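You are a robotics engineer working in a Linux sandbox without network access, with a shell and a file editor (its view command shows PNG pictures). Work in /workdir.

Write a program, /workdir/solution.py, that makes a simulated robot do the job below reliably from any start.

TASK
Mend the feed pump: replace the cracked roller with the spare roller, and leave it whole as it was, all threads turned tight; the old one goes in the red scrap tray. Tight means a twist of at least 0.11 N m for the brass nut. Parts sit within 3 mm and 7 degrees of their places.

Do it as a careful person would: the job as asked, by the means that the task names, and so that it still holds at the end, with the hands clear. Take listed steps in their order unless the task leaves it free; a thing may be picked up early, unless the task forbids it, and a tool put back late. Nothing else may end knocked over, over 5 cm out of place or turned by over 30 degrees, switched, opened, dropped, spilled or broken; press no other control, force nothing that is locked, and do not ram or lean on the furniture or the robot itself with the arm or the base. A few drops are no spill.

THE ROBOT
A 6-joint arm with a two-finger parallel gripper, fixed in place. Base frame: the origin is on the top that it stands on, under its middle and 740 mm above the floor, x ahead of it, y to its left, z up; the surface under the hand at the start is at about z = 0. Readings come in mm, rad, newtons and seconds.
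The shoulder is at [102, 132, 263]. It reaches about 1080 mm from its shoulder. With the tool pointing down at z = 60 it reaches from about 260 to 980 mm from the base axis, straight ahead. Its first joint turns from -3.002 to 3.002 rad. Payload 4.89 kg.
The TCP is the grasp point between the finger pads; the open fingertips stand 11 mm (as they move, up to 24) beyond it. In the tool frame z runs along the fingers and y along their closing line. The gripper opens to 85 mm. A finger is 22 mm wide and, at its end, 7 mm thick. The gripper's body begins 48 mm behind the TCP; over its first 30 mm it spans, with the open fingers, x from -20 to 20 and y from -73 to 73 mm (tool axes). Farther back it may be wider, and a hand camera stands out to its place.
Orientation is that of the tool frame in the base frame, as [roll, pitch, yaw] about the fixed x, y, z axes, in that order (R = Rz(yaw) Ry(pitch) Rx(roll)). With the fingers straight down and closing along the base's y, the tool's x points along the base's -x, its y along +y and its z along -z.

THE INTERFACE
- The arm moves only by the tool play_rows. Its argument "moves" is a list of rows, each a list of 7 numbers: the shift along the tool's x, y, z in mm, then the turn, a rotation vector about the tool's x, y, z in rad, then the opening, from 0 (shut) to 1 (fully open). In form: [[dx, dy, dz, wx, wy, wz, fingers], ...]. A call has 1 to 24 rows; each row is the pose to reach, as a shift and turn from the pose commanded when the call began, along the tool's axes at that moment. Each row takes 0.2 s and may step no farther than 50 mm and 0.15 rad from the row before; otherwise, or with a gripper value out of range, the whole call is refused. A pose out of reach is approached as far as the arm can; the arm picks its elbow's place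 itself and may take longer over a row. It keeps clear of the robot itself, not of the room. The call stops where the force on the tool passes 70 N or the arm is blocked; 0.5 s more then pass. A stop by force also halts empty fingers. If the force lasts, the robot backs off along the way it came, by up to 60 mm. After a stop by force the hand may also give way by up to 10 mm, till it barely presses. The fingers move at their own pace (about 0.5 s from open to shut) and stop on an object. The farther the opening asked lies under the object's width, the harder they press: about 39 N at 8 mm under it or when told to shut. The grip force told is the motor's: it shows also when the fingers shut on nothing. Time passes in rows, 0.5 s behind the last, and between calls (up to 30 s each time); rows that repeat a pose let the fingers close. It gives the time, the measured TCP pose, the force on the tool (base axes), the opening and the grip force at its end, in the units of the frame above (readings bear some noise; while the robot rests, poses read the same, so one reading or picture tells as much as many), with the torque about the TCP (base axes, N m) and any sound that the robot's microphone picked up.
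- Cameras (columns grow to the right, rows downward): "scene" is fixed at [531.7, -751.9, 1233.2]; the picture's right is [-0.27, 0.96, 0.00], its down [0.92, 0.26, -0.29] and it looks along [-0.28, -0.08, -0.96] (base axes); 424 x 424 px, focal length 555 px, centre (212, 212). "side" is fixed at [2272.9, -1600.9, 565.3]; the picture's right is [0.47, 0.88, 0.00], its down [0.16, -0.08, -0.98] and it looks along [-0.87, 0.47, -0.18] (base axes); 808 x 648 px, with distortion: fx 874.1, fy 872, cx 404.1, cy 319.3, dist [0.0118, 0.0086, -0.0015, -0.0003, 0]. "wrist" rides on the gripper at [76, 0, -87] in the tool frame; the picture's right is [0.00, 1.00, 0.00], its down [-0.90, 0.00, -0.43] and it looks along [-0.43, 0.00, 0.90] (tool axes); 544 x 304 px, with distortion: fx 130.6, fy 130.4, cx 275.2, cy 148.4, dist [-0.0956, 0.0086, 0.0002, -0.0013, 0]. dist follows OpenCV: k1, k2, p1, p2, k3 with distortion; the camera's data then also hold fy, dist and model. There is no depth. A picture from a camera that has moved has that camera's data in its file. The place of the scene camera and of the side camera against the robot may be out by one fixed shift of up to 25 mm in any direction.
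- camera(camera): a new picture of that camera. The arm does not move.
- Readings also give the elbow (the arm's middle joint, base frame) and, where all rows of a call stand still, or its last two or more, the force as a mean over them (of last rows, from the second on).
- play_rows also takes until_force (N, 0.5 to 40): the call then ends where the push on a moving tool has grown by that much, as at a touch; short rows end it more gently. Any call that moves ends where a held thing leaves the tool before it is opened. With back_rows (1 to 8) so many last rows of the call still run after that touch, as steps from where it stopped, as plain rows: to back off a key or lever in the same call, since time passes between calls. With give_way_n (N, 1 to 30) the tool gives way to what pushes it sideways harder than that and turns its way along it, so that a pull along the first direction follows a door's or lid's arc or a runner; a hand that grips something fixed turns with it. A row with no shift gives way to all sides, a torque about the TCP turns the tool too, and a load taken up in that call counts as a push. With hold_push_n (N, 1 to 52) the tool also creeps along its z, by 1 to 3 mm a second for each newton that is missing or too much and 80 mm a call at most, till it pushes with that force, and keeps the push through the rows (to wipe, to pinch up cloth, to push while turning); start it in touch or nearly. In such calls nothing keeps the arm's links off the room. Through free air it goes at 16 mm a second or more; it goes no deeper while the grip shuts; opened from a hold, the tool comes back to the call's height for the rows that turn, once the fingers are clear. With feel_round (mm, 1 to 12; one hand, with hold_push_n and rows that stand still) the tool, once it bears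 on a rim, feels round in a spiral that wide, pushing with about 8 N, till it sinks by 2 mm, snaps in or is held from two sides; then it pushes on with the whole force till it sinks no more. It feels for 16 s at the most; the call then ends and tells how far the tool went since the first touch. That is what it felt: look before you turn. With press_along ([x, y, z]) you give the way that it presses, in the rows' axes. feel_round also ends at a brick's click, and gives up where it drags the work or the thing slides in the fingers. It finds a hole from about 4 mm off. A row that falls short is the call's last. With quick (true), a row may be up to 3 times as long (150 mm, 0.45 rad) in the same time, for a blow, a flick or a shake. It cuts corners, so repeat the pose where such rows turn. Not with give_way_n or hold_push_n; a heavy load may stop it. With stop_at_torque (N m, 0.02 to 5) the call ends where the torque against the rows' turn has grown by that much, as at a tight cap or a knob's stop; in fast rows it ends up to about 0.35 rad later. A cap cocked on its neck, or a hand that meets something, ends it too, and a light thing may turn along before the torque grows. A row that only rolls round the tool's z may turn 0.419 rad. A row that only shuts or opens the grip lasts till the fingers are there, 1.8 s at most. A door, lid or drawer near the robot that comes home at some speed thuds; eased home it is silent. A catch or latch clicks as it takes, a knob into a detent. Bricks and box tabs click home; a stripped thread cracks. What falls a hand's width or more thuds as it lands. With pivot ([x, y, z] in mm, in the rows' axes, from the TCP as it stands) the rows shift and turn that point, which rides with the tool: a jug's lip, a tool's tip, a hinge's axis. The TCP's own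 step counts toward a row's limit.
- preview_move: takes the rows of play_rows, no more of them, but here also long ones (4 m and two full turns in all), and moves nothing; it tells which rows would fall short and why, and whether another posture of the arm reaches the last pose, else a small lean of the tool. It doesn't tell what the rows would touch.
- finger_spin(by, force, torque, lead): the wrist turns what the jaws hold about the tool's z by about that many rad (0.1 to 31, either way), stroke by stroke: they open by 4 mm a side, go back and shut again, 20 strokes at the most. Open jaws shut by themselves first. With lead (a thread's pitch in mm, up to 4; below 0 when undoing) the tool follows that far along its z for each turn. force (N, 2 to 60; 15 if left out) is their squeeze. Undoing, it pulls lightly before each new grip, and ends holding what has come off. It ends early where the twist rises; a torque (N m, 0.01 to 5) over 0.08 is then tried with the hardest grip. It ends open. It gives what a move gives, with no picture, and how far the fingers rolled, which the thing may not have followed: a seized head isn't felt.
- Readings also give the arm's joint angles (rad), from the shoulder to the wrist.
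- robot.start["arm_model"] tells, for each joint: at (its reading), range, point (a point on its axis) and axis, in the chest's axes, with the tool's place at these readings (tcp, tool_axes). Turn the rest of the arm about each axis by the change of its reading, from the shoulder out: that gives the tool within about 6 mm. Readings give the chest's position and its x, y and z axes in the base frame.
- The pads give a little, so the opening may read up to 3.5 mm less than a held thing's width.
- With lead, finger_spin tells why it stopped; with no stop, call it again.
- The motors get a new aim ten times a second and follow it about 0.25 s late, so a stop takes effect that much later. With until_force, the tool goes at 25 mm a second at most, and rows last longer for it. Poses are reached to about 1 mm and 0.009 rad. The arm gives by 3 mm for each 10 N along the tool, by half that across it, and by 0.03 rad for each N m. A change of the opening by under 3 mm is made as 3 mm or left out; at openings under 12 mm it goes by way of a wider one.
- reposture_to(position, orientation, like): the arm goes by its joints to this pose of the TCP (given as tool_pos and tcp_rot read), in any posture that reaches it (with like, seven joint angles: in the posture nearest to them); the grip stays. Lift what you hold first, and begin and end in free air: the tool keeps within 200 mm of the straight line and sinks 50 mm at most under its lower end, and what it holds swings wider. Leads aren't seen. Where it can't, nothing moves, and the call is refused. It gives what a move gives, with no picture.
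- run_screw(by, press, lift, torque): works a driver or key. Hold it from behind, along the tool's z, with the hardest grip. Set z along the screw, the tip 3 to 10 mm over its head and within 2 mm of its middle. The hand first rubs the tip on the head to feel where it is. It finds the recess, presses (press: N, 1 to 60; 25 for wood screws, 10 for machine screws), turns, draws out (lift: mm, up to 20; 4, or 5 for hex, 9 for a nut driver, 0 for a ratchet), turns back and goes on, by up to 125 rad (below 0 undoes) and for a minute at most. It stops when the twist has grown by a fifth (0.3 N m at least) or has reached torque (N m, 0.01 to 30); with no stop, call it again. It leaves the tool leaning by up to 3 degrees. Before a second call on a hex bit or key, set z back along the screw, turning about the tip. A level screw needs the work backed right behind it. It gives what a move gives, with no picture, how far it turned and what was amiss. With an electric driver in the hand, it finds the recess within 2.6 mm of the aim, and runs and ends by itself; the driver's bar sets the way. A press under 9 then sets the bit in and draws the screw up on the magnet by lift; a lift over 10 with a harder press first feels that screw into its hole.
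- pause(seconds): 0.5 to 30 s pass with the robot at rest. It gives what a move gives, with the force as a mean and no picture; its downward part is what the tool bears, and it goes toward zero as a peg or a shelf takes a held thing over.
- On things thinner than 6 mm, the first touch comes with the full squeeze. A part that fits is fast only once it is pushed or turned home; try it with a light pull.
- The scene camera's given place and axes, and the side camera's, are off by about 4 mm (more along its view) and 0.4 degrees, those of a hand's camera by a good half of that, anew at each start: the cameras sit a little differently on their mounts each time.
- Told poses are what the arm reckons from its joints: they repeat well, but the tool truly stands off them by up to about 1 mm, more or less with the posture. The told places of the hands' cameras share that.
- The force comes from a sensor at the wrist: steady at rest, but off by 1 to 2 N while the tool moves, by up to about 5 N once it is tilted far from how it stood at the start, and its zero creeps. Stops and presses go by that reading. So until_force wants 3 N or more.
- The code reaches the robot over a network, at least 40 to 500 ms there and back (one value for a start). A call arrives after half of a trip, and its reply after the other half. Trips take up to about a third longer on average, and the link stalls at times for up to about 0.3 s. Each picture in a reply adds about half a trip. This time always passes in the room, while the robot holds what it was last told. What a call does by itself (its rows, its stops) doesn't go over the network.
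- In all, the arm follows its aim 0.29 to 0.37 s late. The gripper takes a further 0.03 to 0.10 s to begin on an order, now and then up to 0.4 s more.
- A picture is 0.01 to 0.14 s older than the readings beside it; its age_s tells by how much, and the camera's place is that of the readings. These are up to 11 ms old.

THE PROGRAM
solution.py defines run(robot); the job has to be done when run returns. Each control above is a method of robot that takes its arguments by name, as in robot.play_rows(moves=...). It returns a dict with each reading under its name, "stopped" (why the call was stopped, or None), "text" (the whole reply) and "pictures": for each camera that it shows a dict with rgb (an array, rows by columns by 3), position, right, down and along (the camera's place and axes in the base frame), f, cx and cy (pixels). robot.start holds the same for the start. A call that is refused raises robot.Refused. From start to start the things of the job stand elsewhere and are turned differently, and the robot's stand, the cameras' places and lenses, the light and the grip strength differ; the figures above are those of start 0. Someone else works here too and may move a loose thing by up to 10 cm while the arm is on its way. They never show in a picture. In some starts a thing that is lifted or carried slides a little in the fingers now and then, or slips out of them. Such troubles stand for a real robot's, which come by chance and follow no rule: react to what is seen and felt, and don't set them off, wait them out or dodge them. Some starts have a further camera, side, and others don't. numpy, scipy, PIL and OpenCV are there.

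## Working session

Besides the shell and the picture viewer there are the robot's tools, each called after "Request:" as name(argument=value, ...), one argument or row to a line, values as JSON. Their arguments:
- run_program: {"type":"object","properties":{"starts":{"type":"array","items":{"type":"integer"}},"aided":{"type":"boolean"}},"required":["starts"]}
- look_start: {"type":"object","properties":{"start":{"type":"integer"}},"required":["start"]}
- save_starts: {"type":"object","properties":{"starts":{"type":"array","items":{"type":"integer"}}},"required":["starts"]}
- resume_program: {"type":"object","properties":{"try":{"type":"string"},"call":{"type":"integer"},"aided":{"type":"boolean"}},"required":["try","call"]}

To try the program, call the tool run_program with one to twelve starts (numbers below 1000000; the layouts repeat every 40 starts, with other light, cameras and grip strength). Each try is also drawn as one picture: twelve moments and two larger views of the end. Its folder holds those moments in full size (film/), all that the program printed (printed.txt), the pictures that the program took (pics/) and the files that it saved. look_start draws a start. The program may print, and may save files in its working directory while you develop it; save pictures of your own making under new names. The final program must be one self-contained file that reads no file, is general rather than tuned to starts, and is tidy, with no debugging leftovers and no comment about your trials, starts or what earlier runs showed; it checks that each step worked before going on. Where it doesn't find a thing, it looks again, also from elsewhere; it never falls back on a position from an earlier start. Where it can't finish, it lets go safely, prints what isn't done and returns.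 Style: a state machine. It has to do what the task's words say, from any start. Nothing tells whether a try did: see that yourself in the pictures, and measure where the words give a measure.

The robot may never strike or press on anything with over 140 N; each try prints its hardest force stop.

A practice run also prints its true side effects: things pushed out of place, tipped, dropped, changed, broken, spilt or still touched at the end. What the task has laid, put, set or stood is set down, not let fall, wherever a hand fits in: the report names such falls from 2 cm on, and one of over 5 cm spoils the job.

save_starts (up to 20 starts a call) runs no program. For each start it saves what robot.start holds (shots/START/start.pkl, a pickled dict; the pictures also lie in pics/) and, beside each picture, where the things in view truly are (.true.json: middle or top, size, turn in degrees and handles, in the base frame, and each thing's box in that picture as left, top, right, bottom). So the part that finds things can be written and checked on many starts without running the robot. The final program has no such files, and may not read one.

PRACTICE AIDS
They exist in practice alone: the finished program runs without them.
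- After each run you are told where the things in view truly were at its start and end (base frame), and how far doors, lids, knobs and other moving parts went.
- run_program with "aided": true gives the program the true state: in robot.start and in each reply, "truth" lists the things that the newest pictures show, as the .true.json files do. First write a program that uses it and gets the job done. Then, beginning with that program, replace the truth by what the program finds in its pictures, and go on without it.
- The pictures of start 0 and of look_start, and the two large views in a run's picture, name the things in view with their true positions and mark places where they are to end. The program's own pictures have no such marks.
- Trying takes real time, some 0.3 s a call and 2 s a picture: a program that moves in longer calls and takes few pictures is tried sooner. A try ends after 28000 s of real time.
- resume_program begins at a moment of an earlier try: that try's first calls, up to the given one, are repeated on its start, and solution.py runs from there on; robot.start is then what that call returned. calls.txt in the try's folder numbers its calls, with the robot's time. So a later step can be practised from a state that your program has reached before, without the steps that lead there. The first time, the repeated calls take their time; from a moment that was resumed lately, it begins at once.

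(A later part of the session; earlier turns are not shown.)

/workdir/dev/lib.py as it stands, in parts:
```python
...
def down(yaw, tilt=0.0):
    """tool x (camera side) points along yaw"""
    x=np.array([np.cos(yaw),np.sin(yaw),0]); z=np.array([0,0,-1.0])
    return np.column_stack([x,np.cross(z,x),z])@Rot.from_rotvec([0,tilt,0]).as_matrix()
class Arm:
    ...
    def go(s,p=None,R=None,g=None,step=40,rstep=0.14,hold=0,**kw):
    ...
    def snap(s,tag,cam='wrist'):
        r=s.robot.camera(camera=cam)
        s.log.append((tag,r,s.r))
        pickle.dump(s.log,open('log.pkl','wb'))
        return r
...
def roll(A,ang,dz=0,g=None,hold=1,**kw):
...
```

View /tmp/a.png

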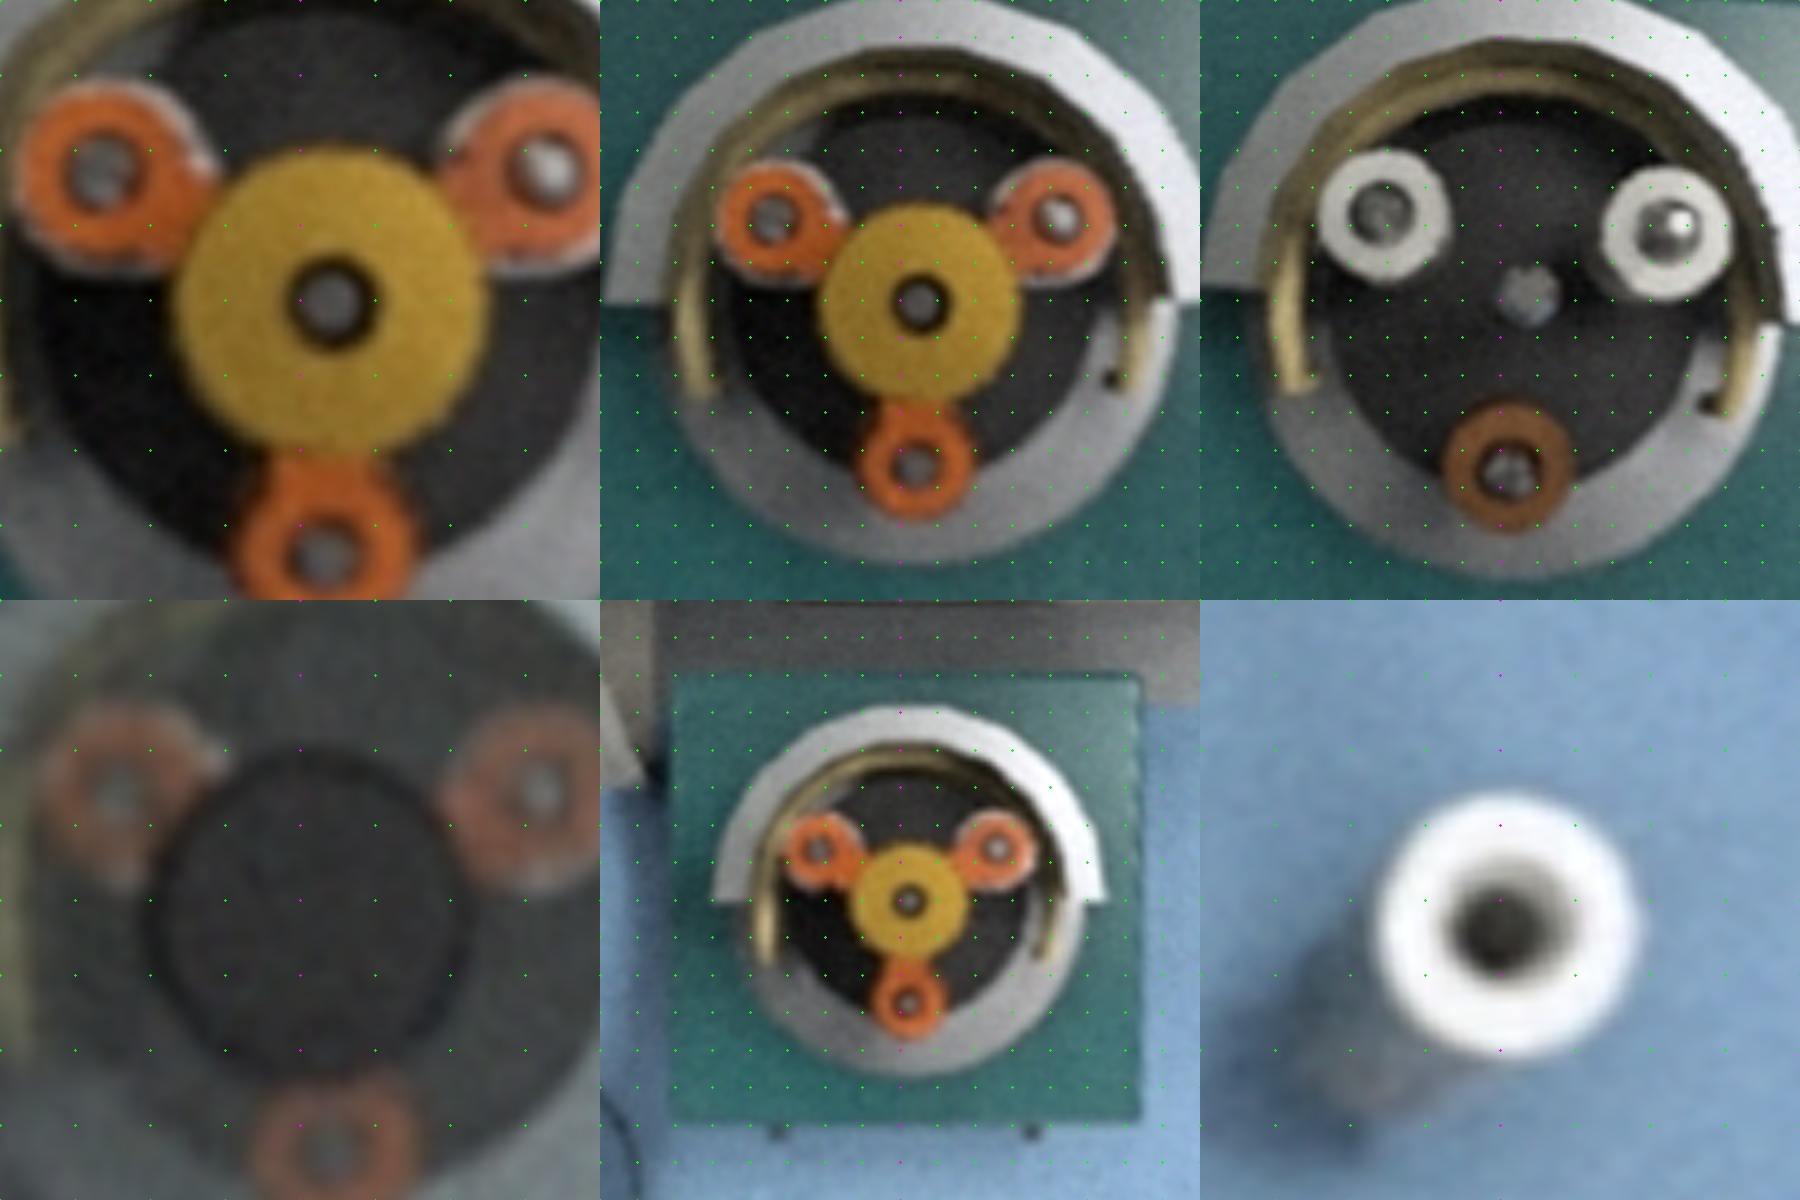

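```bash
cd /workdir; cat > /tmp/k.py <<'E'
import sys;sys.path.insert(0,'dev')
from lib import *
import json,glob
UP=np.array([0,0,1.])
def links(p,R):
    base=np.array([60,0,263.]); w3=p-242*R[:,2]; v=w3-base
    phi=np.arctan2(v[1],v[0])-np.arcsin(133.7/np.hypot(v[0],v[1]))
    e=np.array([np.cos(phi),np.sin(phi),0]); n=np.cross(UP,e)
    a=np.cross(n,R[:,2]); a/=np.linalg.norm(a)
    w2=w3+100*a; w1=w2-127*n; s=base+6.7*n; d=w1-s; L=np.linalg.norm(d)
    if L>814: return None
    t=(L*L+425**2-392**2)/(2*L); el=s+d/L*t+np.cross(d/L,n)*np.sqrt(425**2-t*t)
    return el,w1,w2,w3,n,a,np.arctan2(np.cross(a,R[:,0])@R[:,2],a@R[:,0]),L
def spheres(p,R,w):
    k=links(p,R)
    if k is None: return None
    el,w1,w2,w3,n,a,j7,L=k
    if abs(j7)>2.9: return None
    seg=lambda A,B,r,m:np.column_stack([np.linspace(A,B,m),np.full(m,r)])
    arm=np.vstack([seg(el,w1,40,25),seg(el,el+131*n,56,4),seg(w1-20*n,w2+20*n,41,8),seg(w2+20*a,w3,41,7),seg(w3,p-85*R[:,2],40,8)])
    H=[[76,0,-95,24],[50,0,-105,20],[0,0,-65,22]]
    for s in(-1,1):
        H+=[[x,s*(w/2+4),z,6] for x in(-6,6) for z in(18,6,-6)]+[[0,s*(w/2+14),-22,17],[0,s*(w/4+36),-42,19],[0,s*52,-64,22]]
    H=np.array(H,float); H[:,:3]=H[:,:3]@R.T+p
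    return np.vstack([arm,H])
def prism(Q,x0,x1,poly):
    poly=np.array(poly,float); q=Q[:,1:3]; d=np.full(len(Q),1e9); inside=np.ones(len(Q),bool)
    for a,b in zip(poly,np.roll(poly,-1,0)):
        t=np.clip((q-a)@(b-a)/((b-a)@(b-a)),0,1); d=np.minimum(d,np.linalg.norm(q-a-t[:,None]*(b-a),axis=1))
        inside&=(b-a)[0]*(q-a)[:,1]-(b-a)[1]*(q-a)[:,0]<=0
    dx=np.maximum(x0-Q[:,0],Q[:,0]-x1); d=np.where(inside,-d,d)
    return np.hypot(np.maximum(d,0),np.maximum(dx,0))+np.minimum(np.maximum(d,dx),0)
def clear(p,R,w,c,yaw):
    S=spheres(p,R,w)
    if S is None: return -999,0
    Q=Rot.from_euler('z',-yaw).apply(S[:,:3]-c)
    D=[prism(Q,-45,375,[(100,0),(159,265),(293,0)]),prism(Q,-515,-60,[(38,0),(172,265),(240,265),(297,0)]),prism(Q,-65,65,[(-76,0),(-60,55),(60,55),(60,0)]),
       np.hypot(np.maximum(np.hypot(Q[:,0],Q[:,1])-47,0),np.maximum(Q[:,2]-100,0))]
    D=[(d-S[:,3]).min() for d in D]
    return min(D),int(np.argmin(D))
if __name__=='__main__':
  for s in range(40):
    T={x['name']:x for x in json.load(open(f'shots/{s}/pics/000_scene.true.json'))['things']}
    c=np.array(T['pump cover']['centre']);c[2]=0;yaw=np.radians(T['pump cover']['yaw'])
    W=lambda x,y,z: c+Rot.from_euler('z',yaw).apply([x,y,z])
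    sp=np.array(T['spare roller']['centre']); sp[2]=11
    out=[]
    for tl in ([0],range(-30,31,5)):
        best=max((min(15,clear(sp-23*down(yaw+np.radians(y),np.radians(t))[:,2],down(yaw+np.radians(y),np.radians(t)),30,c,yaw)[0])-.01*abs(t)-.001*abs(y-90),y,t) for y in range(-90,270,10) for t in tl)
        out.append((round(best[0]),*best[1:]))
    R0=down(yaw+np.pi/2)
    f=lambda *a:int(clear(W(*a),R0,30,c,yaw)[0])
    print(s,np.round(Rot.from_euler('z',-yaw).apply(sp-c)[:2]),out,'tray',f(270,-5,35),f(250,-20,35),'park',[f(x,y,26) for x,y in((-150,-60),(-120,-100),(0,-120),(120,-100),(150,-60))])
E
python3 /tmp/k.py
```

```text
0 [-151.  -74.] [(15, 90, 0), (15, 90, 0)] tray 11 15 park [21, 24, -3, 7, 17]
1 [-196.  -54.] [(15, 90, 0), (15, 90, 0)] tray 11 24 park [24, 24, -3, 24, 24]
2 [-201.  -85.] [(15, 90, 0), (15, 90, 0)] tray 15 28 park [24, 24, -3, 24, 24]
3 [-208.  -45.] [(15, 90, 0), (15, 90, 0)] tray 13 26 park [24, 24, -3, 24, 24]
4 [ -58. -143.] [(15, 90, 0), (15, 90, 0)] tray 13 26 park [24, 24, -3, 24, 24]
5 [ -65. -125.] [(15, 90, 0), (15, 90, 0)] tray 9 19 park [18, 24, -3, 16, 20]
6 [-199.  -69.] [(15, 90, 0), (15, 90, 0)] tray 8 22 park [23, 24, -3, 24, 24]
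7 [-118. -100.] [(15, 90, 0), (15, 90, 0)] tray 9 19 park [18, 24, -3, 16, 20]
8 [-129.   40.] [(-25, 130, 0), (-2, 90, 30)] tray 15 23 park [24, 24, -3, 24, 24]
9 [-99. -75.] [(15, 180, 0), (15, 180, 0)] tray 11 15 park [21, 24, -3, 7, 17]
10 [-174.  -64.] [(15, 90, 0), (15, 90, 0)] tray 7 21 park [19, 24, -3, 24, 24]
11 [ -65. -136.] [(15, 90, 0), (15, 90, 0)] tray 9 19 park [18, 24, -3, 16, 20]
12 [-222.  -42.] [(15, 90, 0), (15, 90, 0)] tray 11 24 park [24, 24, -3, 24, 24]
13 [ -70. -127.] [(15, 90, 0), (15, 90, 0)] tray 9 19 park [18, 24, -3, 16, 20]
14 [180.   6.] [(-4, 90, 0), (15, 90, 5)] tray 9 19 park [18, 24, -3, 16, 20]
15 [  73. -161.] [(15, 90, 0), (15, 90, 0)] tray 4 17 park [13, 24, -3, 24, 24]
16 [-166.  -68.] [(15, 90, 0), (15, 90, 0)] tray 13 26 park [24, 24, -3, 24, 24]
17 [108.  -1.] [(1, 130, 0), (15, 150, 10)] tray 7 21 park [14, 22, -3, 21, 21]
18 [ -93. -113.] [(15, 90, 0), (15, 90, 0)] tray 9 19 park [18, 24, -3, 16, 20]
19 [133. -20.] [(15, 110, 0), (15, 110, 0)] tray 7 21 park [14, 22, -3, 21, 21]
20 [173.  45.] [(-30, 90, 0), (15, 90, 15)] tray 11 15 park [21, 24, -3, 7, 17]
21 [ -93. -112.] [(15, 90, 0), (15, 90, 0)] tray 11 15 park [21, 24, -3, 7, 17]
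22 [173.   0.] [(1, 90, 0), (15, 90, 5)] tray 9 19 park [18, 24, -3, 16, 20]
23 [-185.  -23.] [(15, 90, 0), (15, 90, 0)] tray 15 28 park [24, 24, -3, 24, 24]
24 [ -25. -123.] [(15, 120, 0), (15, 120, 0)] tray 9 19 park [18, 24, -3, 16, 20]
25 [-99. -44.] [(15, 180, 0), (15, 180, 0)] tray 9 19 park [18, 24, -3, 16, 20]
26 [-131.  -29.] [(14, 120, 0), (15, 70, 5)] tray 9 19 park [18, 24, -3, 16, 20]
27 [-108.  -22.] [(12, 160, 0), (15, 170, 5)] tray 9 19 park [18, 24, -3, 16, 20]
28 [-146.  -22.] [(-14, 90, 0), (15, 90, 10)] tray 3 11 park [7, 24, -3, 24, 22]
29 [-143.  -40.] [(15, 90, 0), (15, 90, 0)] tray 8 22 park [23, 24, -3, 24, 24]
30 [ -62. -186.] [(-999, 90, 0), (5, 110, -15)] tray 9 19 park [18, 24, -3, 16, 20]
31 [-122.  -96.] [(15, 90, 0), (15, 90, 0)] tray 7 21 park [20, 24, -3, 24, 24]
32 [-190.  -27.] [(10, 90, 0), (15, 90, 5)] tray 8 22 park [23, 24, -3, 24, 24]
33 [148.  68.] [(-30, 120, 0), (15, 90, 25)] tray 9 19 park [18, 24, -3, 16, 20]
34 [-123. -121.] [(15, 90, 0), (15, 90, 0)] tray 9 19 park [18, 24, -3, 16, 20]
35 [-122.   35.] [(-20, 130, 0), (1, 90, 20)] tray 15 23 park [24, 24, -3, 24, 24]
36 [132.  16.] [(-14, 90, 0), (15, 110, 10)] tray 9 19 park [18, 24, -3, 16, 20]
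37 [-167.  -78.] [(15, 90, 0), (15, 90, 0)] tray 13 26 park [24, 24, -3, 24, 24]
38 [-228.    8.] [(-30, 90, 0), (15, 90, 15)] tray 3 11 park [7, 24, -3, 24, 22]
39 [-132. -131.] [(15, 90, 0), (15, 90, 0)] tray 9 19 park [18, 24, -3, 16, 20]
```

```bash
cd /workdir; cat > dev/e4.py <<'E'
def run(robot):
    A=Arm(robot)
    T={x['name']:x for x in robot.start['truth']}
    c=np.array(T['pump cover']['centre']); c[2]=0; yaw=np.radians(T['pump cover']['yaw'])
    W=lambda x,y,z: c+Rot.from_euler('z',yaw).apply([x,y,z])
    A.go([A.p[0],A.p[1],max(A.p[2],340)])
    A.go(W(0,-60,340),down(yaw+np.pi/2),g=.6); A.snap('high')
    A.go(W(0,-76,190)); A.snap('mid')
    A.go(W(0,0,185)); A.snap('knob')
    sp=np.array(T['spare roller']['centre']); 
    d=sp[:2]-[60,0]; d*=min(1,860/np.linalg.norm(d))
    A.go([60+d[0],d[1],185]); A.go([60+d[0],d[1],110]); A.snap('spare')
E
cat dev/lib.py dev/e4.py > solution.py
```

```text
(no output)
```

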